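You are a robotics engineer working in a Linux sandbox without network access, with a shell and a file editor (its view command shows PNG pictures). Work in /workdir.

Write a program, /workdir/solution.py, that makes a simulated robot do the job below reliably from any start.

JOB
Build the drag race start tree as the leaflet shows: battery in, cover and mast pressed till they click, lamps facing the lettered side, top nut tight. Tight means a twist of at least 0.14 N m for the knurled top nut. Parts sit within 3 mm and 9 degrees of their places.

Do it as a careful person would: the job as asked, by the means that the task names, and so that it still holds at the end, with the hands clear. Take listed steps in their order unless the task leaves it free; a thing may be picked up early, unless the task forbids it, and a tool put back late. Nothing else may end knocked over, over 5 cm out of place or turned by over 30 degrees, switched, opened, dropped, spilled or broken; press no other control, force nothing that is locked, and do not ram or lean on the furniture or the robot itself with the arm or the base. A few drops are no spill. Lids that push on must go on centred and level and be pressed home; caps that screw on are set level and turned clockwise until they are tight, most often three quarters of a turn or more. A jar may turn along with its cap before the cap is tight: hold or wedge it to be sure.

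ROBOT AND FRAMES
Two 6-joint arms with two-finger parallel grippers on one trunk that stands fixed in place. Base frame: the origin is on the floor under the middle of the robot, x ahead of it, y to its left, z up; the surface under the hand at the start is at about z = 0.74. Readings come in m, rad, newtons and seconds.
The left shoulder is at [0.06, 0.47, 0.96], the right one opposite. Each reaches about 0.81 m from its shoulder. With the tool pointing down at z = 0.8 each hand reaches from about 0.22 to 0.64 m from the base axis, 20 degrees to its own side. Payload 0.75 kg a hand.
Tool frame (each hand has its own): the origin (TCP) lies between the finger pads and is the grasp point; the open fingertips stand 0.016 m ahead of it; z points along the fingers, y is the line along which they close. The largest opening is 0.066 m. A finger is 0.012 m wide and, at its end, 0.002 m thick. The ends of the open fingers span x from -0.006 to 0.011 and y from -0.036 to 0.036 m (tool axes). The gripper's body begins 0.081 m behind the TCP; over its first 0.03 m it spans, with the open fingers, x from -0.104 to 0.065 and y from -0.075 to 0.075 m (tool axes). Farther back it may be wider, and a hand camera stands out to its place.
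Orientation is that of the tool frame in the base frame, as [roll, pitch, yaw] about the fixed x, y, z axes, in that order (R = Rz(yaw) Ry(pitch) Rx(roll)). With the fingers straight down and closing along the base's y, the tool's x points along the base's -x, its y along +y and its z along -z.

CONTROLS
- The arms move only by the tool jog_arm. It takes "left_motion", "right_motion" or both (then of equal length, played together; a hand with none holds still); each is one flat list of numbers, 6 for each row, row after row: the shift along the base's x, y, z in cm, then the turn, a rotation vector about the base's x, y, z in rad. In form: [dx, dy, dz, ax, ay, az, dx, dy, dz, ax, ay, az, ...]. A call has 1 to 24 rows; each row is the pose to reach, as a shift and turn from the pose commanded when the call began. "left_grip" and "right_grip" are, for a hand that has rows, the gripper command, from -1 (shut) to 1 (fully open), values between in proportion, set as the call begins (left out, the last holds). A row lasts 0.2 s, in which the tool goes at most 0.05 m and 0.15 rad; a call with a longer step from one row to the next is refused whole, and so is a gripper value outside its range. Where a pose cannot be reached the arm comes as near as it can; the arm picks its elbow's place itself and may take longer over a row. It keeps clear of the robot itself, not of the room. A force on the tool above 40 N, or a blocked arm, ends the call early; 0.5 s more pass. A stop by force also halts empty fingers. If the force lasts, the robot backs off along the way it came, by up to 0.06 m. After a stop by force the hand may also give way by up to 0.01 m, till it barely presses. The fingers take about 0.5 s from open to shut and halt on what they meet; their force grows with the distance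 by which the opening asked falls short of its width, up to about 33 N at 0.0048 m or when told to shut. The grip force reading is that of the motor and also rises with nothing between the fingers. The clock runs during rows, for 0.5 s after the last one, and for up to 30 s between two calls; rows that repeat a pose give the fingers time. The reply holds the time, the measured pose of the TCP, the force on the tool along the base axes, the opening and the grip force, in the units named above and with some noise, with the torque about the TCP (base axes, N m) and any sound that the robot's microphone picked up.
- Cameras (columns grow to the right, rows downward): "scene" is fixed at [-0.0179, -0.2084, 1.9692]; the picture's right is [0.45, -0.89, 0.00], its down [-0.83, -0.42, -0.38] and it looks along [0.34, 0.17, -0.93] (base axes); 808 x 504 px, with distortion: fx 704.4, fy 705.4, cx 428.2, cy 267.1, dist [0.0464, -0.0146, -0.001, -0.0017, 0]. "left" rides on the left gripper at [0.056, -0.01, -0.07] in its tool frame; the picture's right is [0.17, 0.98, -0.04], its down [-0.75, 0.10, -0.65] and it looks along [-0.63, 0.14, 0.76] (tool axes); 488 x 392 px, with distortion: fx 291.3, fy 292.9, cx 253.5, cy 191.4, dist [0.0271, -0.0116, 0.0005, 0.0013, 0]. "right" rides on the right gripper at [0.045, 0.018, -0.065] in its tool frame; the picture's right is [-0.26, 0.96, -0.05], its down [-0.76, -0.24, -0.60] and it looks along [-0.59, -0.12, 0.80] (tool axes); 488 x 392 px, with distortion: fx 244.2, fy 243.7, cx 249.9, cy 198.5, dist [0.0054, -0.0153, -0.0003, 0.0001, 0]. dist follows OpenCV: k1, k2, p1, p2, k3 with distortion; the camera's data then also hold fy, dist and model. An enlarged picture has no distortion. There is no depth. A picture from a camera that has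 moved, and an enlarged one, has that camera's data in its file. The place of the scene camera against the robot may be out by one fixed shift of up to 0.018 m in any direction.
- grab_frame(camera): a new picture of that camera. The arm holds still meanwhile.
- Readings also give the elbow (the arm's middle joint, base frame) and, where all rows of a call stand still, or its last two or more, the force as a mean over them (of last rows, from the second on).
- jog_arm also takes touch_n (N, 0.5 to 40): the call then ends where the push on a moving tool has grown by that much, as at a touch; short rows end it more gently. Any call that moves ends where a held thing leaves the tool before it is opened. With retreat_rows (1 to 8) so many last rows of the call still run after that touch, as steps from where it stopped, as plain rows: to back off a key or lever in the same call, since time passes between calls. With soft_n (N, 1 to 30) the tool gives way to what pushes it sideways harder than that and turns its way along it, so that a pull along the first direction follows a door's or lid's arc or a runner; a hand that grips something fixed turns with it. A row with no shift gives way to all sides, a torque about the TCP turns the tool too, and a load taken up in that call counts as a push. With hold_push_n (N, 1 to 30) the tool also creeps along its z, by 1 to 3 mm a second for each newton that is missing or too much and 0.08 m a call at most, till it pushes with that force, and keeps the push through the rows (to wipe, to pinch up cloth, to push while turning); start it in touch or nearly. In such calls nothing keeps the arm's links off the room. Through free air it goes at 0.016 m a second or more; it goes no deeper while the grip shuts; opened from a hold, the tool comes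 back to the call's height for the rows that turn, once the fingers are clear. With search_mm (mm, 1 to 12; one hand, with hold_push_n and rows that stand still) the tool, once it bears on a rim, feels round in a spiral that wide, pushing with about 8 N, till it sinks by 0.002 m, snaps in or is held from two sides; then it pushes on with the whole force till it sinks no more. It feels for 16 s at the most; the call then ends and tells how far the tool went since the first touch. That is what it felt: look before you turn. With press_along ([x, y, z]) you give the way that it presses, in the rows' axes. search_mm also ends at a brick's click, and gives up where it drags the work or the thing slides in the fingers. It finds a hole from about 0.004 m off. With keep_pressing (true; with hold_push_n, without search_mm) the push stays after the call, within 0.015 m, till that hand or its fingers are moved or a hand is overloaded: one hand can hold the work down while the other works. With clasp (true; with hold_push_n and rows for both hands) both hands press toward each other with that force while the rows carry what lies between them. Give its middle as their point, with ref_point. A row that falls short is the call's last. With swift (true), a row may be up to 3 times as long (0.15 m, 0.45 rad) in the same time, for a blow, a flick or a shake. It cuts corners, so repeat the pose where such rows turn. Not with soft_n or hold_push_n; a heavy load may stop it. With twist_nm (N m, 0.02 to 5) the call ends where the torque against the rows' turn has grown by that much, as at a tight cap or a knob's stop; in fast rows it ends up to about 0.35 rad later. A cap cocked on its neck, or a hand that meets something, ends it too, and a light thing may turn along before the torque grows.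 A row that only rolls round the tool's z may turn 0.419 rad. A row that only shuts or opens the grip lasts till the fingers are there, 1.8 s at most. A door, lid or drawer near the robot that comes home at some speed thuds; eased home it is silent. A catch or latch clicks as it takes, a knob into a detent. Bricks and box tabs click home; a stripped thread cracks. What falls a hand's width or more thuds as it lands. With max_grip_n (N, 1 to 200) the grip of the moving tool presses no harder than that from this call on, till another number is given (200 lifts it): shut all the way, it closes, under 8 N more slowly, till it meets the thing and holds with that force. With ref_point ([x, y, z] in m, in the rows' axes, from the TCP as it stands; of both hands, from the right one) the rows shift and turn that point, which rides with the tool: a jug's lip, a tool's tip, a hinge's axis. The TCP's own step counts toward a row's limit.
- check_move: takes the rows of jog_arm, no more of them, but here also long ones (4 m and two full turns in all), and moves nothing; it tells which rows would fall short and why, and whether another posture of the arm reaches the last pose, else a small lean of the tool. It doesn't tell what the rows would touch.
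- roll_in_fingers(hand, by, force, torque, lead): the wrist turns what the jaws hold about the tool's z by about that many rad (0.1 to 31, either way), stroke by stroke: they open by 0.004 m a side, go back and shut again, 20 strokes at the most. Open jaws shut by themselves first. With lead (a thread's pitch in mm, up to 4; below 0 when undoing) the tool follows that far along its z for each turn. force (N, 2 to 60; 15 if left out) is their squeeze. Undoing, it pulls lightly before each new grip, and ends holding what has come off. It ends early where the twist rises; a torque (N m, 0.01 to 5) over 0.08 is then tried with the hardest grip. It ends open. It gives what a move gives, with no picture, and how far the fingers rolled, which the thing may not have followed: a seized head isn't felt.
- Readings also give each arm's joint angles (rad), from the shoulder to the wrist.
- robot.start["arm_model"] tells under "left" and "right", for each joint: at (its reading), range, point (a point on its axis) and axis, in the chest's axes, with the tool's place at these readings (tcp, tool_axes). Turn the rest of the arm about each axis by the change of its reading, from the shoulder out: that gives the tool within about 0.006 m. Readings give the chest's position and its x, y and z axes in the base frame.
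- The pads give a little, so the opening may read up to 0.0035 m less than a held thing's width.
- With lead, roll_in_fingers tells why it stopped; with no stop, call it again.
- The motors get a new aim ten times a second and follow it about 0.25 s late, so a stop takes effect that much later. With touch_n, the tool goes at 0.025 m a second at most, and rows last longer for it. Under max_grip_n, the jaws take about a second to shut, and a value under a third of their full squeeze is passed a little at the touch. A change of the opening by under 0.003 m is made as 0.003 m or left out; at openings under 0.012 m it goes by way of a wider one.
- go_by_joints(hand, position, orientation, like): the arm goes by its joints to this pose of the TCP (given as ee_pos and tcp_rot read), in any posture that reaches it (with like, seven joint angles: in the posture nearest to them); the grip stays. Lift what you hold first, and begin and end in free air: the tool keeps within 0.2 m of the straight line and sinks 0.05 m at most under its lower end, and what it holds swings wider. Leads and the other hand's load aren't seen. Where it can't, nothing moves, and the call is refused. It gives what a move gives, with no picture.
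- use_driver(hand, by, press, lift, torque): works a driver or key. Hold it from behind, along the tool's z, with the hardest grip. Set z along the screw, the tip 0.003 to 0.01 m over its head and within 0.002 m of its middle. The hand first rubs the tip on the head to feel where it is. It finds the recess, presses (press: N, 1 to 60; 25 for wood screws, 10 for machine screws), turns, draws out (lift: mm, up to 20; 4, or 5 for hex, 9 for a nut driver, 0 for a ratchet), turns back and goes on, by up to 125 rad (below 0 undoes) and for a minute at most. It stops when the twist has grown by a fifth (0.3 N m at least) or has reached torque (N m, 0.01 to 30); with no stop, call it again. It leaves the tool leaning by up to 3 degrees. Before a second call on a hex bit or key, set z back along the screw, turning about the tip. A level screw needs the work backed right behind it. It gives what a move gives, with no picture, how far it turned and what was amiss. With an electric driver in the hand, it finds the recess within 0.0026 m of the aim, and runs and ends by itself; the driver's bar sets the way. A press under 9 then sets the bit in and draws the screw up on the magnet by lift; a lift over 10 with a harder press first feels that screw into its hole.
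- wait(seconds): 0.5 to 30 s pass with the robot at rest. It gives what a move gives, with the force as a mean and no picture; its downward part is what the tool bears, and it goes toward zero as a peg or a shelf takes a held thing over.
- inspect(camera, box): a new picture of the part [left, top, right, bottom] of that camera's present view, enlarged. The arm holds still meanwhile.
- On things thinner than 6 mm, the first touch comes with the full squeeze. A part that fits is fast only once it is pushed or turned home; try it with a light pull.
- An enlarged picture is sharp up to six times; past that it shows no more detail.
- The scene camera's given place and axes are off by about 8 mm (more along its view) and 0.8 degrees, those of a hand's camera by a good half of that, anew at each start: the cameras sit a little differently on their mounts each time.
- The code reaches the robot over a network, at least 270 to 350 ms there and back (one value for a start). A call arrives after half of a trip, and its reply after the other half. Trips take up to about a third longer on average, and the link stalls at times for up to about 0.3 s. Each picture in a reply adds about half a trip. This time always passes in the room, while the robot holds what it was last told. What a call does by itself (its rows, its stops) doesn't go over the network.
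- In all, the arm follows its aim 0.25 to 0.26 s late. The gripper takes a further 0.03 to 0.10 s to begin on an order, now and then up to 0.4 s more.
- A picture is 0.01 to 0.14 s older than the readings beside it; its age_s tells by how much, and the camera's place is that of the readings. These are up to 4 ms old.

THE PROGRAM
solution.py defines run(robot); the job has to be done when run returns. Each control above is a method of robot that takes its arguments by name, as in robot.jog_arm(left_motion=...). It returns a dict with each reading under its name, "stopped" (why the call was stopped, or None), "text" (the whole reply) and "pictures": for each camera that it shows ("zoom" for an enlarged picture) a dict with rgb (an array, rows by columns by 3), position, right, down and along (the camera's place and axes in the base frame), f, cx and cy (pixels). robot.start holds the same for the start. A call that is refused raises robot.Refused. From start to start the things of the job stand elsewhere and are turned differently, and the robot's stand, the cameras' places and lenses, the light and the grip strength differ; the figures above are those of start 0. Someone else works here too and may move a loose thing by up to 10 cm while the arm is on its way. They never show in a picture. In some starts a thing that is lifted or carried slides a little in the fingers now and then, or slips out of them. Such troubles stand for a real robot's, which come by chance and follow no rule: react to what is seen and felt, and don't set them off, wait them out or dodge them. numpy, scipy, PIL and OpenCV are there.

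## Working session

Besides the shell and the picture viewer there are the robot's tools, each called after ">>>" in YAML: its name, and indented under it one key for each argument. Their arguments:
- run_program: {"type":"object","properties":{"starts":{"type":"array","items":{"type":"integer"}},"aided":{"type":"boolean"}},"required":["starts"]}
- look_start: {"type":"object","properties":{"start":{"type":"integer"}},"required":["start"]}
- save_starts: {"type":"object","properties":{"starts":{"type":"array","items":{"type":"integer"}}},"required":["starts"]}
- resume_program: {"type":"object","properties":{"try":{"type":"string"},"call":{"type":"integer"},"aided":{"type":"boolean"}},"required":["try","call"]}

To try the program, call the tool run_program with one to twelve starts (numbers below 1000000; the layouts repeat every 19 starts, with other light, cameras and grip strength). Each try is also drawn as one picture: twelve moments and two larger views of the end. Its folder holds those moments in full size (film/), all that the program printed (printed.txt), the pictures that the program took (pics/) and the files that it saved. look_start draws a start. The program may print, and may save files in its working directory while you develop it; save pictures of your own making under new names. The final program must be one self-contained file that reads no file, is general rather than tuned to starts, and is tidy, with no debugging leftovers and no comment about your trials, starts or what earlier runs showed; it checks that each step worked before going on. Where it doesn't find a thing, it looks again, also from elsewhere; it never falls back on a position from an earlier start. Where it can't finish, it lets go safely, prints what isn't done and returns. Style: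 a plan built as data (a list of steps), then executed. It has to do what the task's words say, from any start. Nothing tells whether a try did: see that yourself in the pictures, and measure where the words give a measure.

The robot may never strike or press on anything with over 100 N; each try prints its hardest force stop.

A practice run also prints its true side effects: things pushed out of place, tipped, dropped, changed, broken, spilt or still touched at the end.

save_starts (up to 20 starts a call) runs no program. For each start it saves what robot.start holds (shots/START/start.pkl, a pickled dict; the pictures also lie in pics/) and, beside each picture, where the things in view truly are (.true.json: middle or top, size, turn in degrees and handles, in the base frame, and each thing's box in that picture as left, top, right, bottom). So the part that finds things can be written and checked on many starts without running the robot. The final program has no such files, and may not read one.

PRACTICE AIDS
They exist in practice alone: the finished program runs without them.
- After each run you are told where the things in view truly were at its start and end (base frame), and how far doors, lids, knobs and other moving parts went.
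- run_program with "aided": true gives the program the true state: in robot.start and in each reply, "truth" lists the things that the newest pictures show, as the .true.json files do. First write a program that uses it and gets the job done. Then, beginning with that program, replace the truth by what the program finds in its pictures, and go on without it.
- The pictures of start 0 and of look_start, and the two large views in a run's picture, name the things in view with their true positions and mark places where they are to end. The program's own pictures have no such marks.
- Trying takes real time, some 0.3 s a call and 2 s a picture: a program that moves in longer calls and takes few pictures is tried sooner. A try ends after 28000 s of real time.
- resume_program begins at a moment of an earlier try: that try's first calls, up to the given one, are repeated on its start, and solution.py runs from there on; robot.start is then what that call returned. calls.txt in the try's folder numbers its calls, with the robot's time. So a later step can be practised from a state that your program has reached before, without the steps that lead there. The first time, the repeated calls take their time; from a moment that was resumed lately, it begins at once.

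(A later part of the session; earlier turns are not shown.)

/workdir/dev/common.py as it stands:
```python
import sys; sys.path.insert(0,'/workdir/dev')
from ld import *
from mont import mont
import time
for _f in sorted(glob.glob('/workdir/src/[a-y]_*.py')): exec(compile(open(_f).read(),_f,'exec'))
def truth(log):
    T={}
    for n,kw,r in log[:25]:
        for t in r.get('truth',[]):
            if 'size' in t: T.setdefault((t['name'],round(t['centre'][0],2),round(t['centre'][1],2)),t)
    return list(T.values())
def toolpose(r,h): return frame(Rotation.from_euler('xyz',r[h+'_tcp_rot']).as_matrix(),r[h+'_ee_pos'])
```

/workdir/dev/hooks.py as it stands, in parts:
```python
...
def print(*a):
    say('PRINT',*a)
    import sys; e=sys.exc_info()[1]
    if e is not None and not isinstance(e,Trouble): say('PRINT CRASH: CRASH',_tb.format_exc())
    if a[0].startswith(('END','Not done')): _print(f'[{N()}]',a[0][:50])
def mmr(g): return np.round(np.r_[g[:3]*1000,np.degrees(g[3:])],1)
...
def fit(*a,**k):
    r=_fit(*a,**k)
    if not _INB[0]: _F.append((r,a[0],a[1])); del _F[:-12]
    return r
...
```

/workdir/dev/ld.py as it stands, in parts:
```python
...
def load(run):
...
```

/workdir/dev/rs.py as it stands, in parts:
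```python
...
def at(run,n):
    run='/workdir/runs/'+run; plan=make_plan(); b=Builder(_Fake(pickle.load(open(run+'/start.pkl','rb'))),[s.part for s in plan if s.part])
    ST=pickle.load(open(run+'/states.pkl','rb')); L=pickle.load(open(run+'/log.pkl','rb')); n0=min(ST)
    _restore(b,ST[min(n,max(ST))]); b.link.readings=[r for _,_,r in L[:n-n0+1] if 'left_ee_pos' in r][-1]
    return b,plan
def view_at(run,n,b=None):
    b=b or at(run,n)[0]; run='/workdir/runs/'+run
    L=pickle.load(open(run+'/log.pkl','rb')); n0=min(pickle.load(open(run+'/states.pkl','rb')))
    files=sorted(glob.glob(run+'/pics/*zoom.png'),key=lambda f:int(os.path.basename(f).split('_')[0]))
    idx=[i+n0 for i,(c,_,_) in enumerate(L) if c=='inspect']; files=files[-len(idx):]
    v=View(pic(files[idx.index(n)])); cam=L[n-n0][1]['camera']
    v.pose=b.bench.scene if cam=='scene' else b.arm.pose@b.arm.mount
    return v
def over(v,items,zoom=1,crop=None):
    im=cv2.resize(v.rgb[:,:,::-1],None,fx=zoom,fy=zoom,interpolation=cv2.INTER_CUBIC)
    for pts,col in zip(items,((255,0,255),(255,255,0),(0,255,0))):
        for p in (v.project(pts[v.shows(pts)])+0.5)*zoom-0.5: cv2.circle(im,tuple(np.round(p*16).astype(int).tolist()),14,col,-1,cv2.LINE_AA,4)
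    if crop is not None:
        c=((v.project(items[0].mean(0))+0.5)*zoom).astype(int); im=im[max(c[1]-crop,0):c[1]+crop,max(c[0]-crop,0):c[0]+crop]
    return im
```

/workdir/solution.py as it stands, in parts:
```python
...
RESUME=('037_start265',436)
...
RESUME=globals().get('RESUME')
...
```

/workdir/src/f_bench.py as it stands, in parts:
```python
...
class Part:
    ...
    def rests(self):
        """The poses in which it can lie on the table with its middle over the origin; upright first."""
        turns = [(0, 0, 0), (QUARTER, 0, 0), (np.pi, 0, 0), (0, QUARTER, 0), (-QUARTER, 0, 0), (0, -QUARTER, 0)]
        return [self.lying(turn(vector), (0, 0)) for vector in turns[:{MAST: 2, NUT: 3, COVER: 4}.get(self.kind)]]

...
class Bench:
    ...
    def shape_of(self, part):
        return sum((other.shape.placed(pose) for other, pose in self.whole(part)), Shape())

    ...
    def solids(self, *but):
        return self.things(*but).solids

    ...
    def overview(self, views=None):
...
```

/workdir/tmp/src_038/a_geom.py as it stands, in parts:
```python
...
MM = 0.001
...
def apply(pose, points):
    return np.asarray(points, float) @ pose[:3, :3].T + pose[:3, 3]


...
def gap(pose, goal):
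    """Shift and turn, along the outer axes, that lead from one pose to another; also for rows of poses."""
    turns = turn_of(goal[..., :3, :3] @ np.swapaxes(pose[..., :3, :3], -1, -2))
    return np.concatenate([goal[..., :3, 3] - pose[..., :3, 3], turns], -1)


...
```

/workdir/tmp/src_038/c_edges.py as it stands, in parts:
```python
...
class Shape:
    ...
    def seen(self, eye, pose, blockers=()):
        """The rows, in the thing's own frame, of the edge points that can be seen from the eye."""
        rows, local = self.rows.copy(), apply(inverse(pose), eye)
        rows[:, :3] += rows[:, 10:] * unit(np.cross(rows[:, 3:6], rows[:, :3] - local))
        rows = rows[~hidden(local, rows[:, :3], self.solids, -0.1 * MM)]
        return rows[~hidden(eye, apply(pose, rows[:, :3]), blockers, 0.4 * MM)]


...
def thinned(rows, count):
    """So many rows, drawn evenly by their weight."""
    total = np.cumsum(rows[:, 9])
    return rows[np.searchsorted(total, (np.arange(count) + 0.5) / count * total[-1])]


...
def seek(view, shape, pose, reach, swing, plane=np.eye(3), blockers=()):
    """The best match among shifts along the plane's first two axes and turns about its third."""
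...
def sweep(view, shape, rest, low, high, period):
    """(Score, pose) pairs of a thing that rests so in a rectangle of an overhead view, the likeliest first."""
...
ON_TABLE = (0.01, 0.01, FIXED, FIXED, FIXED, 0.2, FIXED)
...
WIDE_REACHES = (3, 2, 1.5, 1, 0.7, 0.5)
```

```bash
cd /workdir && cp -r src tmp/src_045 && cat > dev/t59.py <<'EOF'
exec(open('/workdir/dev/rs.py').read())
run='045_start265'; b,plan=at(run,548); B=b.bench
L=pickle.load(open('/workdir/runs/'+run+'/log.pkl','rb'))
ns=[i+436 for i,(c,kw,r) in enumerate(L) if c=='inspect' and kw['camera']=='scene']; print(ns)
true=at(run,590)[0].bench.base.pose; sh=B.shape_of(B.base); co=copy(sh); co.rows=thinned(sh.rows,500); ims=[]
for v in (B.overview([view_at(run,n,b) for n in ns]),):
    f=fit([(v,B.solids())],sh,true,ON_TABLE,reaches=WIDE_REACHES); print('at truth',f.share,f.count,mmr(gap(true,f.pose)))
    S=sweep(v,co,B.base.rests()[0],*B.area,2*np.pi)[:6]
    print([(int(s),mmr(gap(true,p))[[0,1,5]].tolist()) for s,p in S])
    p=seek(v,sh,S[0][1],8*MM,0.1); g=fit([(v,B.solids())],sh,p,ON_TABLE,reaches=WIDE_REACHES); print(mmr(gap(true,p)),g.share,mmr(gap(true,g.pose)))
    ims.append(over(v,[apply(f.pose,sh.seen(v.eye,f.pose)[:,:3])],2,320))
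cv2.imwrite('/workdir/tmp/o.png',ims[0])
EOF
OMP_NUM_THREADS=1 timeout 500 python3 dev/t59.py
```

```text
[539, 540, 541, 542, 543, 544, 545, 546, 547, 548, 549, 550, 551, 552, 553, 554, 555, 556, 557, 558]
at truth 0.6509934450529808 1175.9999999999998 [ 0.4 -0.3  0.  -0.  -0.   0.1]
[(11585, [1.1, -1.4, 0.7]), (10808, [1.1, -0.2, 3.1]), (10424, [-0.0, -2.5, -1.7]), (9268, [-1.2, -3.7, -4.0]), (8951, [-0.0, -7.1, -6.4]), (8935, [-0.0, -9.4, -8.9])]
[ 0.3 -0.6  0.   0.   0.  -0.2] 0.6502957981380755 [ 0.4 -0.3  0.   0.   0.   0.1]
```

View /workdir/tmp/o.png

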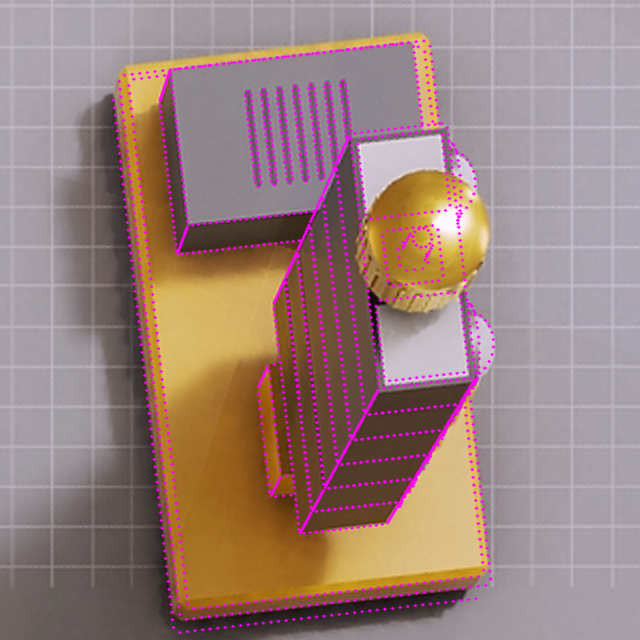

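```bash
cd /workdir && cat src/[a-y]_*.py > solution.py && python3 dev/lint.py solution.py && md5sum solution.py && cp solution.py tmp/final_046.py; grep -c "RESUME\|pickle" solution.py
```

```text
longest line 136
2c17326ee744e7ba4205a44a177a9ba3  solution.py
0
```

>>> run_program:
  starts: [286,287,288,289,290,291,292,293,294,295,296,297]

```text
start 286: the program ran to its end; ended at 1362 s after 556 calls; force stops 0; side effects: none; picture: runs/046_start286/film.png
truly, at the start (base frame, m): start tree base middle [0.464, -0.212, 0.768], turned 68.0 degrees; block battery middle [0.264, -0.178, 0.758], turned 173.0 degrees; red lamp pod middle [0.488, -0.027, 0.759], turned -131.0 degrees; green lamp pod middle [0.364, -0.122, 0.759], turned 171.0 degrees; amber lamp pod middle [0.426, 0.048, 0.759], turned -131.0 degrees; amber lamp pod middle [0.307, 0.054, 0.759], turned -141.0 degrees; amber lamp pod middle [0.3, -0.055, 0.759], turned -66.0 degrees; white lamp pod middle [0.353, -0.307, 0.759], turned -1.0 degrees; battery cover middle [0.348, -0.203, 0.76], turned -29.0 degrees; square mast middle [0.429, -0.354, 0.833], turned -100.0 degrees; knurled top nut middle [0.364, -0.024, 0.759], turned 11.0 degrees; start tree leaflet middle [0.636, -0.24, 0.88], turned -99.0 degrees; boxed car middle [0.328, -0.501, 0.762], turned -68.0 degrees
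truly, at the end (base frame, m): start tree base middle [0.463, -0.211, 0.768], turned 69.0 degrees; red lamp pod middle [0.455, -0.24, 0.797], turned 69.0 degrees; green lamp pod middle [0.456, -0.24, 0.818], turned 71.0 degrees; amber lamp pod middle [0.456, -0.24, 0.839], turned 70.0 degrees; amber lamp pod middle [0.456, -0.24, 0.86], turned 70.0 degrees; amber lamp pod middle [0.456, -0.24, 0.881], turned 70.0 degrees; white lamp pod middle [0.455, -0.24, 0.902], turned 69.0 degrees; battery cover middle [0.478, -0.174, 0.778], turned -111.0 degrees; knurled top nut middle [0.452, -0.239, 0.923], turned -32.0 degrees; flat teal box inner wall middle [0.191, -0.739, 0.749], turned to 0.0 degrees (shut 90.0, open 0.0); flat teal box wall top middle [0.216, -0.744, 0.749], turned to -0.0 degrees (shut 90.0, open 0.0); flat teal box front wall middle [0.24, -0.748, 0.749], turned to -0.0 degrees (shut 90.0, open 0.0); flat teal box right front ear middle [0.222, -0.844, 0.749], turned to -0.0 degrees (shut 90.0, open 0.0); flat teal box left front ear middle [0.255, -0.651, 0.749], turned to -0.0 degrees (shut 90.0, open 0.0); flat teal box middle [0.33, -0.763, 0.749], turned -100.0 degrees; flat teal box right side middle [0.313, -0.86, 0.749], turned to 0.0 degrees (shut 90.0, open 0.0)
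truly, parts that move: flat teal box left side turns from 90 (shut) to 0 (open) degrees: 0 at the start, 0 to 0 on the way, 0 at the end; flat teal box left back ear turns from 90 (shut) to 0 (open) degrees: 0 at the start, 0 to 0 on the way, 0 at the end; flat teal box left front ear turns from 90 (shut) to 0 (open) degrees: -0 at the start, -0 to -0 on the way, -0 at the end; flat teal box inner wall turns from 90 (shut) to 0 (open) degrees: 0 at the start, 0 to 0 on the way, 0 at the end; flat teal box wall top turns from 90 (shut) to 0 (open) degrees: -0 at the start, -0 to -0 on the way, -0 at the end; flat teal box front wall turns from 90 (shut) to 0 (open) degrees: -0 at the start, -0 to -0 on the way, -0 at the end; flat teal box right front ear turns from 90 (shut) to 0 (open) degrees: -0 at the start, -0 to -0 on the way, -0 at the end; flat teal box left lid wing turns from 90 (shut) to 0 (open) degrees: 0 at the start, 0 to 0 on the way, 0 at the end
slide on lamp pod 1 (red): the red pod lies otherwise than it seemed

start 287: the program ran to its end; ended at 1811 s after 734 calls; force stops 0; side effects: none; picture: runs/046_start287/film.png
truly, at the start (base frame, m): start tree base middle [0.496, -0.014, 0.766], turned -106.0 degrees; block battery middle [0.442, 0.161, 0.757], turned 45.0 degrees; red lamp pod middle [0.509, 0.097, 0.758], turned -93.0 degrees; green lamp pod middle [0.462, 0.217, 0.758], turned -43.0 degrees; amber lamp pod middle [0.353, 0.047, 0.758], turned 79.0 degrees; amber lamp pod middle [0.327, -0.049, 0.758], turned 54.0 degrees; amber lamp pod middle [0.275, -0.232, 0.758], turned 152.0 degrees; white lamp pod middle [0.438, 0.087, 0.758], turned 175.0 degrees; battery cover middle [0.411, 0.008, 0.759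], turned 43.0 degrees; square mast middle [0.442, -0.176, 0.827], turned -100.0 degrees; knurled top nut middle [0.355, 0.173, 0.758], turned 115.0 degrees; boxed car middle [0.372, -0.364, 0.794], turned 72.0 degrees; start tree leaflet middle [0.66, -0.025, 0.88], turned -101.0 degrees; flat teal box left side middle [0.354, -0.487, 0.749], turned to 0.0 degrees (shut 90.0, open 0.0)
truly, at the end (base frame, m): start tree base middle [0.312, -0.043, 0.766], turned -105.0 degrees; block battery middle [0.303, -0.079, 0.774], turned -105.0 degrees; red lamp pod middle [0.316, -0.015, 0.793], turned -106.0 degrees; green lamp pod middle [0.316, -0.015, 0.813], turned -105.0 degrees; amber lamp pod middle [0.316, -0.015, 0.871], turned -105.0 degrees; amber lamp pod middle [0.316, -0.015, 0.832], turned -105.0 degrees; amber lamp pod middle [0.316, -0.015, 0.852], turned -105.0 degrees; white lamp pod middle [0.316, -0.015, 0.89], turned -105.0 degrees; battery cover middle [0.303, -0.079, 0.776], turned -105.0 degrees; knurled top nut middle [0.319, -0.016, 0.91], turned -60.0 degrees; flat teal box right front ear middle [0.227, -0.663, 0.749], turned to -0.0 degrees (shut 90.0, open 0.0); boxed car middle [0.29, -0.779, 0.76], turned -10.0 degrees; flat teal box right side middle [0.319, -0.68, 0.749], turned to 0.0 degrees (shut 90.0, open 0.0); flat teal box inner wall middle [0.199, -0.558, 0.749], turned to 0.0 degrees (shut 90.0, open 0.0); flat teal box wall top middle [0.223, -0.563, 0.749], turned to -0.0 degrees (shut 90.0, open 0.0); flat teal box front wall middle [0.247, -0.567, 0.749], turned to -0.0 degrees (shut 90.0, open 0.0)
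truly, parts that move: flat teal box left side turns from 90 (shut) to 0 (open) degrees: 0 at the start, 0 to 0 on the way, 0 at the end; flat teal box back wall turns from 90 (shut) to 0 (open) degrees: -0 at the start, -0 to -0 on the way, -0 at the end; flat teal box left back ear turns from 90 (shut) to 0 (open) degrees: 0 at the start, 0 to 0 on the way, 0 at the end; flat teal box lid turns from 90 (shut) to 0 (open) degrees: -0 at the start, -0 to -0 on the way, -0 at the end; flat teal box right back ear turns from 90 (shut) to 0 (open) degrees: 0 at the start, 0 to 0 on the way, 0 at the end; flat teal box right front ear turns from 90 (shut) to 0 (open) degrees: -0 at the start, -0 to -0 on the way, -0 at the end; flat teal box right side turns from 90 (shut) to 0 (open) degrees: 0 at the start, 0 to 0 on the way, 0 at the end; flat teal box inner wall turns from 90 (shut) to 0 (open) degrees: 0 at the start, 0 to 0 on the way, 0 at the end
press the mast in till it clicks: the mast does not sit in its place

start 288: the program ran to its end; ended at 1956 s after 798 calls; force stops 0; side effects: none; picture: runs/046_start288/film.png
truly, at the start (base frame, m): start tree base middle [0.493, -0.038, 0.752], turned -77.0 degrees; block battery middle [0.485, 0.113, 0.742], turned -179.0 degrees; red lamp pod middle [0.327, -0.017, 0.743], turned -13.0 degrees; green lamp pod middle [0.318, 0.068, 0.743], turned -87.0 degrees; amber lamp pod middle [0.502, 0.188, 0.743], turned -40.0 degrees; amber lamp pod middle [0.401, 0.145, 0.743], turned -148.0 degrees; amber lamp pod middle [0.426, 0.071, 0.743], turned -79.0 degrees; white lamp pod middle [0.38, -0.205, 0.743], turned -105.0 degrees; battery cover middle [0.368, -0.095, 0.744], turned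 -128.0 degrees; square mast middle [0.526, -0.211, 0.817], turned -87.0 degrees; knurled top nut middle [0.402, 0.012, 0.743], turned 24.0 degrees; boxed car middle [0.555, -0.414, 0.772], turned 69.0 degrees; start tree leaflet middle [0.71, -0.03, 0.864], turned -87.0 degrees; flat teal box left front ear middle [0.422, -0.539, 0.733], turned to -0.0 degrees (shut 90.0, open 0.0)
truly, at the end (base frame, m): start tree base middle [0.38, -0.075, 0.752], turned -78.0 degrees; block battery middle [0.387, -0.114, 0.761], turned -78.0 degrees; red lamp pod middle [0.37, -0.047, 0.781], turned -78.0 degrees; green lamp pod middle [0.37, -0.047, 0.802], turned -78.0 degrees; amber lamp pod middle [0.37, -0.047, 0.865], turned -78.0 degrees; amber lamp pod middle [0.37, -0.047, 0.844], turned -78.0 degrees; amber lamp pod middle [0.37, -0.047, 0.823], turned -77.0 degrees; white lamp pod middle [0.37, -0.047, 0.886], turned -78.0 degrees; battery cover middle [0.388, -0.114, 0.763], turned -78.0 degrees; knurled top nut middle [0.374, -0.046, 0.907], turned 163.0 degrees; flat teal box inner wall middle [0.38, -0.64, 0.733], turned to 0.0 degrees (shut 90.0, open 0.0); flat teal box right front ear middle [0.433, -0.735, 0.733], turned to -0.0 degrees (shut 90.0, open 0.0); flat teal box wall top middle [0.404, -0.638, 0.733], turned to -0.0 degrees (shut 90.0, open 0.0)
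truly, parts that move: flat teal box left front ear turns from 90 (shut) to 0 (open) degrees: -0 at the start, -0 to -0 on the way, -0 at the end; flat teal box wall top turns from 90 (shut) to 0 (open) degrees: -0 at the start, -0 to -0 on the way, -0 at the end; flat teal box inner wall turns from 90 (shut) to 0 (open) degrees: 0 at the start, 0 to 0 on the way, 0 at the end; flat teal box front wall turns from 90 (shut) to 0 (open) degrees: -0 at the start, -0 to -0 on the way, -0 at the end; flat teal box right front ear turns from 90 (shut) to 0 (open) degrees: -0 at the start, -0 to -0 on the way, -0 at the end; flat teal box left side turns from 90 (shut) to 0 (open) degrees: 0 at the start, 0 to 0 on the way, 0 at the end; flat teal box left back ear turns from 90 (shut) to 0 (open) degrees: 0 at the start, 0 to 0 on the way, 0 at the end; flat teal box right side turns from 90 (shut) to 0 (open) degrees: 0 at the start, 0 to 0 on the way, 0 at the end
bring the base within reach: the red pod is not to be seen where it was
lay the battery in its bay: the battery does not sit in its place

start 289: the program ran to its end; ended at 1632 s after 667 calls; force stops 0; side effects: none; picture: runs/046_start289/film.png
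truly, at the start (base frame, m): start tree base middle [0.488, 0.194, 0.768], turned -83.0 degrees; block battery middle [0.336, -0.008, 0.758], turned -177.0 degrees; red lamp pod middle [0.403, -0.021, 0.76], turned 137.0 degrees; green lamp pod middle [0.287, 0.25, 0.76], turned -120.0 degrees; amber lamp pod middle [0.431, 0.044, 0.76], turned 153.0 degrees; amber lamp pod middle [0.452, 0.308, 0.76], turned 59.0 degrees; amber lamp pod middle [0.346, 0.091, 0.76], turned -51.0 degrees; white lamp pod middle [0.522, 0.04, 0.76], turned 96.0 degrees; battery cover middle [0.389, -0.15, 0.761], turned 149.0 degrees; square mast middle [0.473, -0.087, 0.836], turned -90.0 degrees; knurled top nut middle [0.486, -0.014, 0.759], turned -66.0 degrees; boxed car middle [0.462, -0.284, 0.767], turned 26.0 degrees; start tree leaflet middle [0.666, 0.084, 0.88], turned -90.0 degrees; flat teal box left front ear middle [0.353, -0.41, 0.749], turned to -0.0 degrees (shut 90.0, open 0.0)
truly, at the end (base frame, m): start tree base middle [0.488, 0.195, 0.768], turned -83.0 degrees; red lamp pod middle [0.48, 0.225, 0.799], turned -82.0 degrees; green lamp pod middle [0.48, 0.225, 0.821], turned -82.0 degrees; amber lamp pod middle [0.48, 0.225, 0.886], turned -83.0 degrees; amber lamp pod middle [0.48, 0.225, 0.864], turned -84.0 degrees; amber lamp pod middle [0.48, 0.225, 0.843], turned -84.0 degrees; white lamp pod middle [0.48, 0.225, 0.908], turned -84.0 degrees; battery cover middle [0.493, 0.153, 0.779], turned 97.0 degrees; knurled top nut middle [0.484, 0.226, 0.93], turned -41.0 degrees; flat teal box right front ear middle [0.355, -0.606, 0.749], turned to -0.0 degrees (shut 90.0, open 0.0); flat teal box inner wall middle [0.307, -0.509, 0.749], turned to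 0.0 degrees (shut 90.0, open 0.0); boxed car middle [0.458, -0.758, 0.761], turned -10.0 degrees
truly, parts that move: flat teal box left front ear turns from 90 (shut) to 0 (open) degrees: -0 at the start, -0 to -0 on the way, -0 at the end; flat teal box right side turns from 90 (shut) to 0 (open) degrees: 0 at the start, 0 to 0 on the way, 0 at the end; flat teal box right front ear turns from 90 (shut) to 0 (open) degrees: -0 at the start, -0 to -0 on the way, -0 at the end; flat teal box right back ear turns from 90 (shut) to 0 (open) degrees: 0 at the start, 0 to 0 on the way, 0 at the end; flat teal box front wall turns from 90 (shut) to 0 (open) degrees: -0 at the start, -0 to -0 on the way, -0 at the end; flat teal box inner wall turns from 90 (shut) to 0 (open) degrees: 0 at the start, 0 to 0 on the way, 0 at the end; flat teal box wall top turns from 90 (shut) to 0 (open) degrees: -0 at the start, -0 to -0 on the way, -0 at the end; flat teal box back wall turns from 90 (shut) to 0 (open) degrees: -0 at the start, -0 to -0 on the way, -0 at the end

start 290: the program ran to its end; ended at 1660 s after 659 calls; force stops 0; side effects: none; picture: runs/046_start290/film.png
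truly, at the start (base frame, m): start tree base middle [0.409, -0.145, 0.76], turned -7.0 degrees; block battery middle [0.414, 0.094, 0.749], turned -146.0 degrees; red lamp pod middle [0.344, 0.024, 0.751], turned 107.0 degrees; green lamp pod middle [0.498, 0.011, 0.751], turned 160.0 degrees; amber lamp pod middle [0.284, -0.165, 0.751], turned -122.0 degrees; amber lamp pod middle [0.422, 0.026, 0.751], turned -126.0 degrees; amber lamp pod middle [0.268, -0.352, 0.751], turned -96.0 degrees; white lamp pod middle [0.531, 0.101, 0.751], turned -147.0 degrees; battery cover middle [0.361, -0.244, 0.752], turned -62.0 degrees; square mast middle [0.475, -0.265, 0.825], turned -96.0 degrees; knurled top nut middle [0.533, -0.281, 0.75], turned 114.0 degrees; boxed car middle [0.372, -0.518, 0.752], turned 7.0 degrees; flat teal box left side middle [0.41, -0.582, 0.74], turned to 0.0 degrees (shut 90.0, open 0.0); flat teal box left front ear middle [0.317, -0.572, 0.74], turned to -0.0 degrees (shut 90.0, open 0.0); flat teal box left back ear middle [0.499, -0.592, 0.74], turned to 0.0 degrees (shut 90.0, open 0.0); flat teal box left lid wing middle [0.586, -0.612, 0.74], turned to 0.0 degrees (shut 90.0, open 0.0)
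truly, at the end (base frame, m): start tree base middle [0.408, -0.146, 0.76], turned -7.0 degrees; block battery middle [0.447, -0.152, 0.768], turned -8.0 degrees; red lamp pod middle [0.377, -0.145, 0.789], turned -4.0 degrees; green lamp pod middle [0.377, -0.145, 0.81], turned -5.0 degrees; amber lamp pod middle [0.377, -0.145, 0.852], turned -8.0 degrees; amber lamp pod middle [0.377, -0.145, 0.873], turned -8.0 degrees; amber lamp pod middle [0.377, -0.146, 0.831], turned -8.0 degrees; white lamp pod middle [0.377, -0.145, 0.895], turned -8.0 degrees; battery cover middle [0.448, -0.151, 0.77], turned -8.0 degrees; knurled top nut middle [0.378, -0.142, 0.916], turned 58.0 degrees; flat teal box inner wall middle [0.259, -0.664, 0.74], turned to 0.0 degrees (shut 90.0, open 0.0); flat teal box right front ear middle [0.295, -0.767, 0.74], turned to -0.0 degrees (shut 90.0, open 0.0); flat teal box wall top middle [0.284, -0.667, 0.74], turned to -0.0 degrees (shut 90.0, open 0.0); flat teal box front wall middle [0.308, -0.669, 0.74], turned to -0.0 degrees (shut 90.0, open 0.0); boxed car middle [0.331, -0.868, 0.752], turned 41.0 degrees; flat teal box right side middle [0.388, -0.777, 0.74], turned to 0.0 degrees (shut 90.0, open 0.0)
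truly, parts that move: flat teal box left side turns from 90 (shut) to 0 (open) degrees: 0 at the start, 0 to 0 on the way, 0 at the end; flat teal box left front ear turns from 90 (shut) to 0 (open) degrees: -0 at the start, -0 to -0 on the way, -0 at the end; flat teal box left back ear turns from 90 (shut) to 0 (open) degrees: 0 at the start, 0 to 0 on the way, 0 at the end; flat teal box left lid wing turns from 90 (shut) to 0 (open) degrees: 0 at the start, 0 to 0 on the way, 0 at the end; flat teal box front wall turns from 90 (shut) to 0 (open) degrees: -0 at the start, -0 to -0 on the way, -0 at the end; flat teal box wall top turns from 90 (shut) to 0 (open) degrees: -0 at the start, -0 to -0 on the way, -0 at the end; flat teal box inner wall turns from 90 (shut) to 0 (open) degrees: 0 at the start, 0 to 0 on the way, 0 at the end; flat teal box right side turns from 90 (shut) to 0 (open) degrees: 0 at the start, 0 to 0 on the way, 0 at the end
lay the battery in its bay: the battery does not sit in its place

start 291: the program ran to its end; ended at 1445 s after 633 calls; force stops 0; side effects: none; picture: runs/046_start291/film.png
truly, at the start (base frame, m): start tree base middle [0.411, -0.244, 0.762], turned 42.0 degrees; block battery middle [0.46, 0.001, 0.752], turned 103.0 degrees; red lamp pod middle [0.38, -0.121, 0.754], turned 29.0 degrees; green lamp pod middle [0.515, -0.094, 0.754], turned -14.0 degrees; amber lamp pod middle [0.316, -0.024, 0.754], turned 58.0 degrees; amber lamp pod middle [0.53, 0.002, 0.754], turned 77.0 degrees; amber lamp pod middle [0.302, -0.144, 0.754], turned 84.0 degrees; white lamp pod middle [0.266, -0.226, 0.754], turned -134.0 degrees; battery cover middle [0.333, -0.334, 0.755], turned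 -120.0 degrees; square mast middle [0.428, -0.367, 0.822], turned -103.0 degrees; knurled top nut middle [0.307, -0.383, 0.754], turned -97.0 degrees; boxed car middle [0.361, -0.605, 0.757], turned 44.0 degrees; start tree leaflet middle [0.655, -0.245, 0.876], turned -103.0 degrees; flat teal box left front ear middle [0.236, -0.653, 0.744], turned to -0.0 degrees (shut 90.0, open 0.0); flat teal box left side middle [0.327, -0.674, 0.744], turned to 0.0 degrees (shut 90.0, open 0.0)
truly, at the end (base frame, m): start tree base middle [0.411, -0.249, 0.762], turned 38.0 degrees; block battery middle [0.442, -0.228, 0.77], turned 38.0 degrees; red lamp pod middle [0.392, -0.269, 0.789], turned 38.0 degrees; green lamp pod middle [0.391, -0.269, 0.809], turned 38.0 degrees; amber lamp pod middle [0.392, -0.269, 0.847], turned 38.0 degrees; amber lamp pod middle [0.392, -0.269, 0.828], turned 38.0 degrees; amber lamp pod middle [0.392, -0.269, 0.867], turned 38.0 degrees; white lamp pod middle [0.392, -0.269, 0.886], turned 38.0 degrees; battery cover middle [0.441, -0.227, 0.772], turned 38.0 degrees; knurled top nut middle [0.389, -0.266, 0.906], turned -142.0 degrees; flat teal box inner wall middle [0.168, -0.738, 0.744], turned to 0.0 degrees (shut 90.0, open 0.0); flat teal box wall top middle [0.192, -0.743, 0.744], turned to -0.0 degrees (shut 90.0, open 0.0); flat teal box front wall middle [0.216, -0.749, 0.744], turned to -0.0 degrees (shut 90.0, open 0.0); flat teal box right front ear middle [0.192, -0.844, 0.744], turned to -0.0 degrees (shut 90.0, open 0.0); flat teal box left front ear middle [0.236, -0.653, 0.744], turned to -0.0 degrees (shut 90.0, open 0.0); flat teal box middle [0.305, -0.769, 0.744], turned -103.0 degrees
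truly, parts that move: flat teal box left front ear turns from 90 (shut) to 0 (open) degrees: -0 at the start, -0 to -0 on the way, -0 at the end; flat teal box left side turns from 90 (shut) to 0 (open) degrees: 0 at the start, 0 to 0 on the way, 0 at the end; flat teal box left back ear turns from 90 (shut) to 0 (open) degrees: 0 at the start, 0 to 0 on the way, 0 at the end; flat teal box inner wall turns from 90 (shut) to 0 (open) degrees: 0 at the start, 0 to 0 on the way, 0 at the end; flat teal box wall top turns from 90 (shut) to 0 (open) degrees: -0 at the start, -0 to -0 on the way, -0 at the end; flat teal box front wall turns from 90 (shut) to 0 (open) degrees: -0 at the start, -0 to -0 on the way, -0 at the end; flat teal box right front ear turns from 90 (shut) to 0 (open) degrees: -0 at the start, -0 to -0 on the way, -0 at the end

start 292: the program ran to its end; ended at 1538 s after 643 calls; force stops 0; side effects: none; picture: runs/046_start292/film.png
truly, at the start (base frame, m): start tree base middle [0.459, -0.257, 0.755], turned 66.0 degrees; block battery middle [0.51, 0.012, 0.745], turned 66.0 degrees; red lamp pod middle [0.281, -0.308, 0.747], turned 96.0 degrees; green lamp pod middle [0.259, -0.4, 0.747], turned 38.0 degrees; amber lamp pod middle [0.242, -0.255, 0.747], turned -135.0 degrees; amber lamp pod middle [0.565, -0.128, 0.747], turned -97.0 degrees; amber lamp pod middle [0.378, -0.076, 0.747], turned 139.0 degrees; white lamp pod middle [0.349, -0.188, 0.747], turned 118.0 degrees; battery cover middle [0.395, 0.013, 0.748], turned 45.0 degrees; square mast middle [0.383, -0.365, 0.82], turned -121.0 degrees; knurled top nut middle [0.558, -0.07, 0.746], turned -1.0 degrees; boxed car middle [0.191, -0.5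, 0.749], turned -82.0 degrees; start tree leaflet middle [0.635, -0.298, 0.868], turned -120.0 degrees; flat teal box left side middle [0.194, -0.627, 0.737], turned to 0.0 degrees (shut 90.0, open 0.0); flat teal box left lid wing middle [0.342, -0.727, 0.737], turned to 0.0 degrees (shut 90.0, open 0.0)
truly, at the end (base frame, m): start tree base middle [0.459, -0.258, 0.755], turned 65.0 degrees; block battery middle [0.477, -0.222, 0.763], turned 65.0 degrees; red lamp pod middle [0.45, -0.286, 0.784], turned 65.0 degrees; green lamp pod middle [0.449, -0.286, 0.805], turned 64.0 degrees; amber lamp pod middle [0.449, -0.286, 0.826], turned 65.0 degrees; amber lamp pod middle [0.449, -0.286, 0.867], turned 65.0 degrees; amber lamp pod middle [0.449, -0.286, 0.846], turned 65.0 degrees; white lamp pod middle [0.45, -0.286, 0.888], turned 65.0 degrees; battery cover middle [0.476, -0.222, 0.766], turned 65.0 degrees; knurled top nut middle [0.446, -0.285, 0.909], turned -54.0 degrees; flat teal box right side middle [0.094, -0.796, 0.737], turned to 0.0 degrees (shut 90.0, open 0.0); flat teal box middle [0.144, -0.711, 0.737], turned -121.0 degrees; flat teal box right back ear middle [0.171, -0.842, 0.737], turned to 0.0 degrees (shut 90.0, open 0.0); flat teal box back wall middle [0.222, -0.758, 0.737], turned to -0.0 degrees (shut 90.0, open 0.0); flat teal box right front ear middle [0.014, -0.748, 0.737], turned to -0.0 degrees (shut 90.0, open 0.0); flat teal box front wall middle [0.066, -0.665, 0.737], turned to -0.0 degrees (shut 90.0, open 0.0)
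truly, parts that move: flat teal box left side turns from 90 (shut) to 0 (open) degrees: 0 at the start, 0 to 0 on the way, 0 at the end; flat teal box left lid wing turns from 90 (shut) to 0 (open) degrees: 0 at the start, 0 to 0 on the way, 0 at the end; flat teal box back wall turns from 90 (shut) to 0 (open) degrees: -0 at the start, -0 to -0 on the way, -0 at the end; flat teal box lid turns from 90 (shut) to 0 (open) degrees: -0 at the start, -0 to -0 on the way, -0 at the end; flat teal box right side turns from 90 (shut) to 0 (open) degrees: 0 at the start, 0 to 0 on the way, 0 at the end; flat teal box right front ear turns from 90 (shut) to 0 (open) degrees: -0 at the start, -0 to -0 on the way, -0 at the end; flat teal box front wall turns from 90 (shut) to 0 (open) degrees: -0 at the start, -0 to -0 on the way, -0 at the end; flat teal box left back ear turns from 90 (shut) to 0 (open) degrees: 0 at the start, 0 to 0 on the way, 0 at the end

start 293: the program ran to its end; ended at 2061 s after 790 calls; force stops 0; side effects: none; picture: runs/046_start293/film.png
truly, at the start (base frame, m): start tree base middle [0.485, -0.008, 0.766], turned -98.0 degrees; block battery middle [0.398, -0.145, 0.756], turned 6.0 degrees; red lamp pod middle [0.389, 0.053, 0.758], turned 68.0 degrees; green lamp pod middle [0.369, 0.233, 0.758], turned 90.0 degrees; amber lamp pod middle [0.518, -0.168, 0.758], turned 173.0 degrees; amber lamp pod middle [0.468, 0.197, 0.758], turned -151.0 degrees; amber lamp pod middle [0.366, -0.032, 0.758], turned 10.0 degrees; white lamp pod middle [0.497, 0.12, 0.758], turned 97.0 degrees; battery cover middle [0.585, 0.106, 0.759], turned -20.0 degrees; square mast middle [0.46, -0.206, 0.829], turned -102.0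 degrees; knurled top nut middle [0.371, 0.141, 0.757], turned 61.0 degrees; start tree leaflet middle [0.685, -0.081, 0.879], turned -102.0 degrees; boxed car middle [0.307, -0.4, 0.765], turned -42.0 degrees
truly, at the end (base frame, m): start tree base middle [0.336, -0.056, 0.766], turned -98.0 degrees; red lamp pod middle [0.336, -0.027, 0.794], turned -98.0 degrees; green lamp pod middle [0.336, -0.027, 0.815], turned -101.0 degrees; amber lamp pod middle [0.336, -0.027, 0.875], turned -99.0 degrees; amber lamp pod middle [0.337, -0.027, 0.835], turned -99.0 degrees; amber lamp pod middle [0.336, -0.027, 0.855], turned -99.0 degrees; white lamp pod middle [0.336, -0.028, 0.896], turned -99.0 degrees; battery cover middle [0.33, -0.095, 0.776], turned -99.0 degrees; knurled top nut middle [0.34, -0.028, 0.916], turned -132.0 degrees; flat teal box right front ear middle [0.229, -0.685, 0.748], turned to -0.0 degrees (shut 90.0, open 0.0); boxed car middle [0.287, -0.803, 0.759], turned -12.0 degrees; flat teal box inner wall middle [0.204, -0.579, 0.748], turned to 0.0 degrees (shut 90.0, open 0.0); flat teal box right side middle [0.319, -0.705, 0.748], turned to 0.0 degrees (shut 90.0, open 0.0); flat teal box wall top middle [0.227, -0.585, 0.748], turned to -0.0 degrees (shut 90.0, open 0.0); flat teal box front wall middle [0.252, -0.59, 0.748], turned to -0.0 degrees (shut 90.0, open 0.0); flat teal box middle [0.34, -0.61, 0.748], turned -102.0 degrees
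truly, parts that move: flat teal box back wall turns from 90 (shut) to 0 (open) degrees: -0 at the start, -0 to -0 on the way, -0 at the end; flat teal box left back ear turns from 90 (shut) to 0 (open) degrees: 0 at the start, 0 to 0 on the way, 0 at the end; flat teal box lid turns from 90 (shut) to 0 (open) degrees: -0 at the start, -0 to -0 on the way, -0 at the end; flat teal box left side turns from 90 (shut) to 0 (open) degrees: 0 at the start, 0 to 0 on the way, 0 at the end; flat teal box inner wall turns from 90 (shut) to 0 (open) degrees: 0 at the start, 0 to 0 on the way, 0 at the end; flat teal box right side turns from 90 (shut) to 0 (open) degrees: 0 at the start, 0 to 0 on the way, 0 at the end; flat teal box wall top turns from 90 (shut) to 0 (open) degrees: -0 at the start, -0 to -0 on the way, -0 at the end; flat teal box front wall turns from 90 (shut) to 0 (open) degrees: -0 at the start, -0 to -0 on the way, -0 at the end
bring the base within reach: the amber pod is not to be seen where it was

start 294: the program ran to its end; ended at 2004 s after 818 calls; force stops 0; side effects: none; picture: runs/046_start294/film.png
truly, at the start (base frame, m): start tree base middle [0.548, 0.263, 0.769], turned -24.0 degrees; block battery middle [0.496, 0.137, 0.759], turned 127.0 degrees; red lamp pod middle [0.426, -0.15, 0.76], turned 20.0 degrees; green lamp pod middle [0.422, 0.285, 0.76], turned 179.0 degrees; amber lamp pod middle [0.45, 0.068, 0.76], turned 89.0 degrees; amber lamp pod middle [0.393, 0.064, 0.76], turned -109.0 degrees; amber lamp pod middle [0.414, 0.352, 0.76], turned -65.0 degrees; white lamp pod middle [0.327, 0.132, 0.76], turned -64.0 degrees; battery cover middle [0.493, -0.027, 0.761], turned 68.0 degrees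; square mast middle [0.499, -0.077, 0.833], turned -98.0 degrees; knurled top nut middle [0.518, 0.055, 0.76], turned 125.0 degrees; boxed car middle [0.484, -0.246, 0.791], turned 101.0 degrees; start tree leaflet middle [0.713, 0.066, 0.881], turned -98.0 degrees; flat teal box left front ear middle [0.335, -0.38, 0.75], turned to -0.0 degrees (shut 90.0, open 0.0); flat teal box left side middle [0.427, -0.392, 0.75], turned to 0.0 degrees (shut 90.0, open 0.0)
truly, at the end (base frame, m): start tree base middle [0.462, 0.104, 0.769], turned -25.0 degrees; block battery middle [0.498, 0.087, 0.778], turned -25.0 degrees; red lamp pod middle [0.434, 0.113, 0.798], turned -24.0 degrees; green lamp pod middle [0.434, 0.113, 0.819], turned -24.0 degrees; amber lamp pod middle [0.434, 0.114, 0.881], turned -25.0 degrees; amber lamp pod middle [0.434, 0.113, 0.839], turned -25.0 degrees; amber lamp pod middle [0.434, 0.114, 0.86], turned -25.0 degrees; white lamp pod middle [0.434, 0.114, 0.901], turned -25.0 degrees; battery cover middle [0.498, 0.087, 0.779], turned -25.0 degrees; knurled top nut middle [0.436, 0.117, 0.923], turned -79.0 degrees; boxed car middle [0.389, -0.748, 0.763], turned -36.0 degrees; flat teal box right front ear middle [0.309, -0.574, 0.75], turned to -0.0 degrees (shut 90.0, open 0.0); flat teal box inner wall middle [0.275, -0.471, 0.75], turned to 0.0 degrees (shut 90.0, open 0.0); flat teal box right side middle [0.401, -0.587, 0.75], turned to 0.0 degrees (shut 90.0, open 0.0); flat teal box wall top middle [0.299, -0.474, 0.75], turned to -0.0 degrees (shut 90.0, open 0.0)
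truly, parts that move: flat teal box left front ear turns from 90 (shut) to 0 (open) degrees: -0 at the start, -0 to -0 on the way, -0 at the end; flat teal box left side turns from 90 (shut) to 0 (open) degrees: 0 at the start, 0 to 0 on the way, 0 at the end; flat teal box left back ear turns from 90 (shut) to 0 (open) degrees: 0 at the start, 0 to 0 on the way, 0 at the end; flat teal box left lid wing turns from 90 (shut) to 0 (open) degrees: 0 at the start, 0 to 0 on the way, 0 at the end; flat teal box back wall turns from 90 (shut) to 0 (open) degrees: -0 at the start, -0 to -0 on the way, -0 at the end; flat teal box right front ear turns from 90 (shut) to 0 (open) degrees: -0 at the start, -0 to -0 on the way, -0 at the end; flat teal box right side turns from 90 (shut) to 0 (open) degrees: 0 at the start, 0 to 0 on the way, 0 at the end; flat teal box right back ear turns from 90 (shut) to 0 (open) degrees: 0 at the start, 0 to 0 on the way, 0 at the end
lay the battery in its bay: the battery does not sit in its place
slide on lamp pod 4 (amber): the amber pod is not to be seen where it was

start 295: the program ran to its end; ended at 1411 s after 527 calls; force stops 0; side effects: none; picture: runs/046_start295/film.png
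truly, at the start (base frame, m): start tree base middle [0.5, 0.0, 0.764], turned 6.0 degrees; block battery middle [0.455, 0.189, 0.753], turned -50.0 degrees; red lamp pod middle [0.534, 0.152, 0.755], turned 87.0 degrees; green lamp pod middle [0.568, -0.117, 0.755], turned -51.0 degrees; amber lamp pod middle [0.348, 0.1, 0.755], turned -87.0 degrees; amber lamp pod middle [0.4, -0.172, 0.755], turned 108.0 degrees; amber lamp pod middle [0.373, 0.19, 0.755], turned -166.0 degrees; white lamp pod middle [0.468, -0.111, 0.755], turned 17.0 degrees; battery cover middle [0.375, -0.084, 0.756], turned -90.0 degrees; square mast middle [0.56, -0.207, 0.832], turned -88.0 degrees; knurled top nut middle [0.431, -0.296, 0.755], turned -101.0 degrees; boxed car middle [0.469, -0.444, 0.761], turned 39.0 degrees; start tree leaflet middle [0.746, -0.029, 0.875], turned -88.0 degrees
truly, at the end (base frame, m): start tree base middle [0.424, -0.078, 0.764], turned 5.0 degrees; block battery middle [0.465, -0.075, 0.774], turned 5.0 degrees; red lamp pod middle [0.394, -0.084, 0.795], turned 5.0 degrees; green lamp pod middle [0.394, -0.085, 0.816], turned 6.0 degrees; amber lamp pod middle [0.394, -0.084, 0.838], turned 6.0 degrees; amber lamp pod middle [0.4, -0.172, 0.755], turned 108.0 degrees; amber lamp pod middle [0.357, 0.036, 0.755], turned 97.0 degrees; white lamp pod middle [0.406, -0.241, 0.755], turned -117.0 degrees; battery cover middle [0.466, -0.074, 0.775], turned 5.0 degrees; square mast middle [0.393, -0.081, 0.845], turned 5.0 degrees; knurled top nut middle [0.431, -0.296, 0.755], turned -101.0 degrees
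truly, parts that move: flat teal box inner wall turns from 90 (shut) to 0 (open) degrees: 0 at the start, 0 to 0 on the way, 0 at the end; flat teal box wall top turns from 90 (shut) to 0 (open) degrees: -0 at the start, -0 to -0 on the way, -0 at the end; flat teal box front wall turns from 90 (shut) to 0 (open) degrees: -0 at the start, -0 to -0 on the way, -0 at the end; flat teal box left front ear turns from 90 (shut) to 0 (open) degrees: -0 at the start, -0 to -0 on the way, -0 at the end; flat teal box left side turns from 90 (shut) to 0 (open) degrees: 0 at the start, 0 to 0 on the way, 0 at the end; flat teal box left back ear turns from 90 (shut) to 0 (open) degrees: 0 at the start, 0 to 0 on the way, 0 at the end; flat teal box right front ear turns from 90 (shut) to 0 (open) degrees: -0 at the start, -0 to -0 on the way, -0 at the end; flat teal box right side turns from 90 (shut) to 0 (open) degrees: 0 at the start, 0 to 0 on the way, 0 at the end
slide on lamp pod 4 (amber): jog_arm was refused: row 1 steps farther than a row can; nothing moved
slide on lamp pod 4 (amber): jog_arm was refused: row 1 steps farther than a row can; nothing moved
slide on lamp pod 4 (amber): jog_arm was refused: row 1 steps farther than a row can; nothing moved
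slide on lamp pod 4 (amber): jog_arm was refused: row 1 steps farther than a row can; nothing moved
slide on lamp pod 4 (amber): jog_arm was refused: row 1 steps farther than a row can; nothing moved
slide on lamp pod 4 (amber): jog_arm was refused: row 1 steps farther than a row can; nothing moved
slide on lamp pod 4 (amber): jog_arm was refused: row 1 steps farther than a row can; nothing moved
slide on lamp pod 4 (amber): jog_arm was refused: row 1 steps farther than a row can; nothing moved
Not done: slide on lamp pod 4 (amber); slide on lamp pod 5 (amber); slide on lamp pod 6 (white); screw the top nut tight
let go: jog_arm was refused: row 1 steps farther than a row can; nothing moved
let go: jog_arm was refused: row 1 steps farther than a row can; nothing moved
let go: jog_arm was refused: row 1 steps farther than a row can; nothing moved

start 296: the program ran to its end; ended at 2004 s after 791 calls; force stops 0; side effects: none; picture: runs/046_start296/film.png
truly, at the start (base frame, m): start tree base middle [0.525, -0.025, 0.757], turned -89.0 degrees; block battery middle [0.359, 0.117, 0.747], turned -178.0 degrees; red lamp pod middle [0.501, 0.122, 0.748], turned 60.0 degrees; green lamp pod middle [0.437, -0.287, 0.748], turned -106.0 degrees; amber lamp pod middle [0.298, 0.119, 0.748], turned 98.0 degrees; amber lamp pod middle [0.355, -0.046, 0.748], turned 163.0 degrees; amber lamp pod middle [0.395, 0.054, 0.748], turned 6.0 degrees; white lamp pod middle [0.412, 0.178, 0.748], turned -79.0 degrees; battery cover middle [0.45, -0.168, 0.749], turned -8.0 degrees; square mast middle [0.524, -0.19, 0.825], turned -85.0 degrees; knurled top nut middle [0.33, -0.221, 0.748], turned -140.0 degrees; start tree leaflet middle [0.696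, 0.018, 0.869], turned -86.0 degrees
truly, at the end (base frame, m): start tree base middle [0.363, -0.093, 0.757], turned -89.0 degrees; block battery middle [0.363, -0.135, 0.766], turned -89.0 degrees; red lamp pod middle [0.359, -0.062, 0.788], turned -89.0 degrees; green lamp pod middle [0.359, -0.062, 0.81], turned -88.0 degrees; amber lamp pod middle [0.359, -0.062, 0.876], turned -89.0 degrees; amber lamp pod middle [0.359, -0.062, 0.854], turned -87.0 degrees; amber lamp pod middle [0.359, -0.062, 0.832], turned -87.0 degrees; white lamp pod middle [0.359, -0.062, 0.897], turned -89.0 degrees; battery cover middle [0.364, -0.135, 0.768], turned -89.0 degrees; knurled top nut middle [0.363, -0.062, 0.92], turned -33.0 degrees; flat teal box inner wall middle [0.388, -0.622, 0.737], turned to 0.0 degrees (shut 90.0, open 0.0)
truly, parts that move: flat teal box inner wall turns from 90 (shut) to 0 (open) degrees: 0 at the start, 0 to 0 on the way, 0 at the end; flat teal box wall top turns from 90 (shut) to 0 (open) degrees: -0 at the start, -0 to -0 on the way, -0 at the end; flat teal box front wall turns from 90 (shut) to 0 (open) degrees: -0 at the start, -0 to -0 on the way, -0 at the end; flat teal box left front ear turns from 90 (shut) to 0 (open) degrees: -0 at the start, -0 to -0 on the way, -0 at the end; flat teal box right front ear turns from 90 (shut) to 0 (open) degrees: -0 at the start, -0 to -0 on the way, -0 at the end; flat teal box left side turns from 90 (shut) to 0 (open) degrees: 0 at the start, 0 to 0 on the way, 0 at the end; flat teal box left back ear turns from 90 (shut) to 0 (open) degrees: 0 at the start, 0 to 0 on the way, 0 at the end
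slide on lamp pod 1 (red): the red pod is not to be seen where it was

start 297: the program ran to its end; ended at 1648 s after 694 calls; force stops 0; side effects: none; picture: runs/046_start297/film.png
truly, at the start (base frame, m): start tree base middle [0.321, -0.367, 0.762], turned -18.0 degrees; block battery middle [0.317, -0.113, 0.752], turned -126.0 degrees; red lamp pod middle [0.38, -0.022, 0.754], turned 177.0 degrees; green lamp pod middle [0.52, -0.205, 0.754], turned 77.0 degrees; amber lamp pod middle [0.305, -0.25, 0.754], turned -124.0 degrees; amber lamp pod middle [0.413, -0.246, 0.754], turned -119.0 degrees; amber lamp pod middle [0.49, -0.073, 0.754], turned -152.0 degrees; white lamp pod middle [0.368, 0.099, 0.754], turned 68.0 degrees; battery cover middle [0.399, -0.098, 0.755], turned 41.0 degrees; square mast middle [0.44, -0.332, 0.83], turned -102.0 degrees; knurled top nut middle [0.431, 0.058, 0.753], turned 152.0 degrees; boxed car middle [0.326, -0.549, 0.756], turned 19.0 degrees; flat teal box left front ear middle [0.253, -0.622, 0.743], turned to -0.0 degrees (shut 90.0, open 0.0); flat teal box left side middle [0.344, -0.641, 0.743], turned to 0.0 degrees (shut 90.0, open 0.0); flat teal box left back ear middle [0.432, -0.66, 0.743], turned to 0.0 degrees (shut 90.0, open 0.0); start tree leaflet middle [0.654, -0.219, 0.874], turned -103.0 degrees
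truly, at the end (base frame, m): start tree base middle [0.321, -0.367, 0.762], turned -18.0 degrees; block battery middle [0.361, -0.379, 0.771], turned -18.0 degrees; red lamp pod middle [0.291, -0.361, 0.793], turned -18.0 degrees; green lamp pod middle [0.291, -0.361, 0.815], turned -17.0 degrees; amber lamp pod middle [0.29, -0.361, 0.88], turned -17.0 degrees; amber lamp pod middle [0.29, -0.361, 0.858], turned -17.0 degrees; amber lamp pod middle [0.291, -0.361, 0.836], turned -17.0 degrees; white lamp pod middle [0.291, -0.361, 0.902], turned -17.0 degrees; battery cover middle [0.361, -0.379, 0.773], turned -18.0 degrees; knurled top nut middle [0.291, -0.357, 0.924], turned 39.0 degrees; flat teal box inner wall middle [0.187, -0.708, 0.743], turned to 0.0 degrees (shut 90.0, open 0.0); flat teal box right front ear middle [0.213, -0.814, 0.743], turned to -0.0 degrees (shut 90.0, open 0.0); flat teal box wall top middle [0.211, -0.713, 0.743], turned to -0.0 degrees (shut 90.0, open 0.0); flat teal box front wall middle [0.235, -0.718, 0.743], turned to -0.0 degrees (shut 90.0, open 0.0); flat teal box right side middle [0.304, -0.833, 0.743], turned to 0.0 degrees (shut 90.0, open 0.0); flat teal box left front ear middle [0.253, -0.622, 0.743], turned to -0.0 degrees (shut 90.0, open 0.0)
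truly, parts that move: flat teal box left front ear turns from 90 (shut) to 0 (open) degrees: -0 at the start, -0 to -0 on the way, -0 at the end; flat teal box left side turns from 90 (shut) to 0 (open) degrees: 0 at the start, 0 to 0 on the way, 0 at the end; flat teal box left back ear turns from 90 (shut) to 0 (open) degrees: 0 at the start, 0 to 0 on the way, 0 at the end; flat teal box inner wall turns from 90 (shut) to 0 (open) degrees: 0 at the start, 0 to 0 on the way, 0 at the end; flat teal box wall top turns from 90 (shut) to 0 (open) degrees: -0 at the start, -0 to -0 on the way, -0 at the end; flat teal box front wall turns from 90 (shut) to 0 (open) degrees: -0 at the start, -0 to -0 on the way, -0 at the end; flat teal box back wall turns from 90 (shut) to 0 (open) degrees: -0 at the start, -0 to -0 on the way, -0 at the end; flat teal box right front ear turns from 90 (shut) to 0 (open) degrees: -0 at the start, -0 to -0 on the way, -0 at the end
press the cover on till it clicks: the cover did not click
press the cover on till it clicks: the cover did not click
press the cover on till it clicks: the cover did not click
press the cover on till it clicks: the cover does not sit in its place
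```

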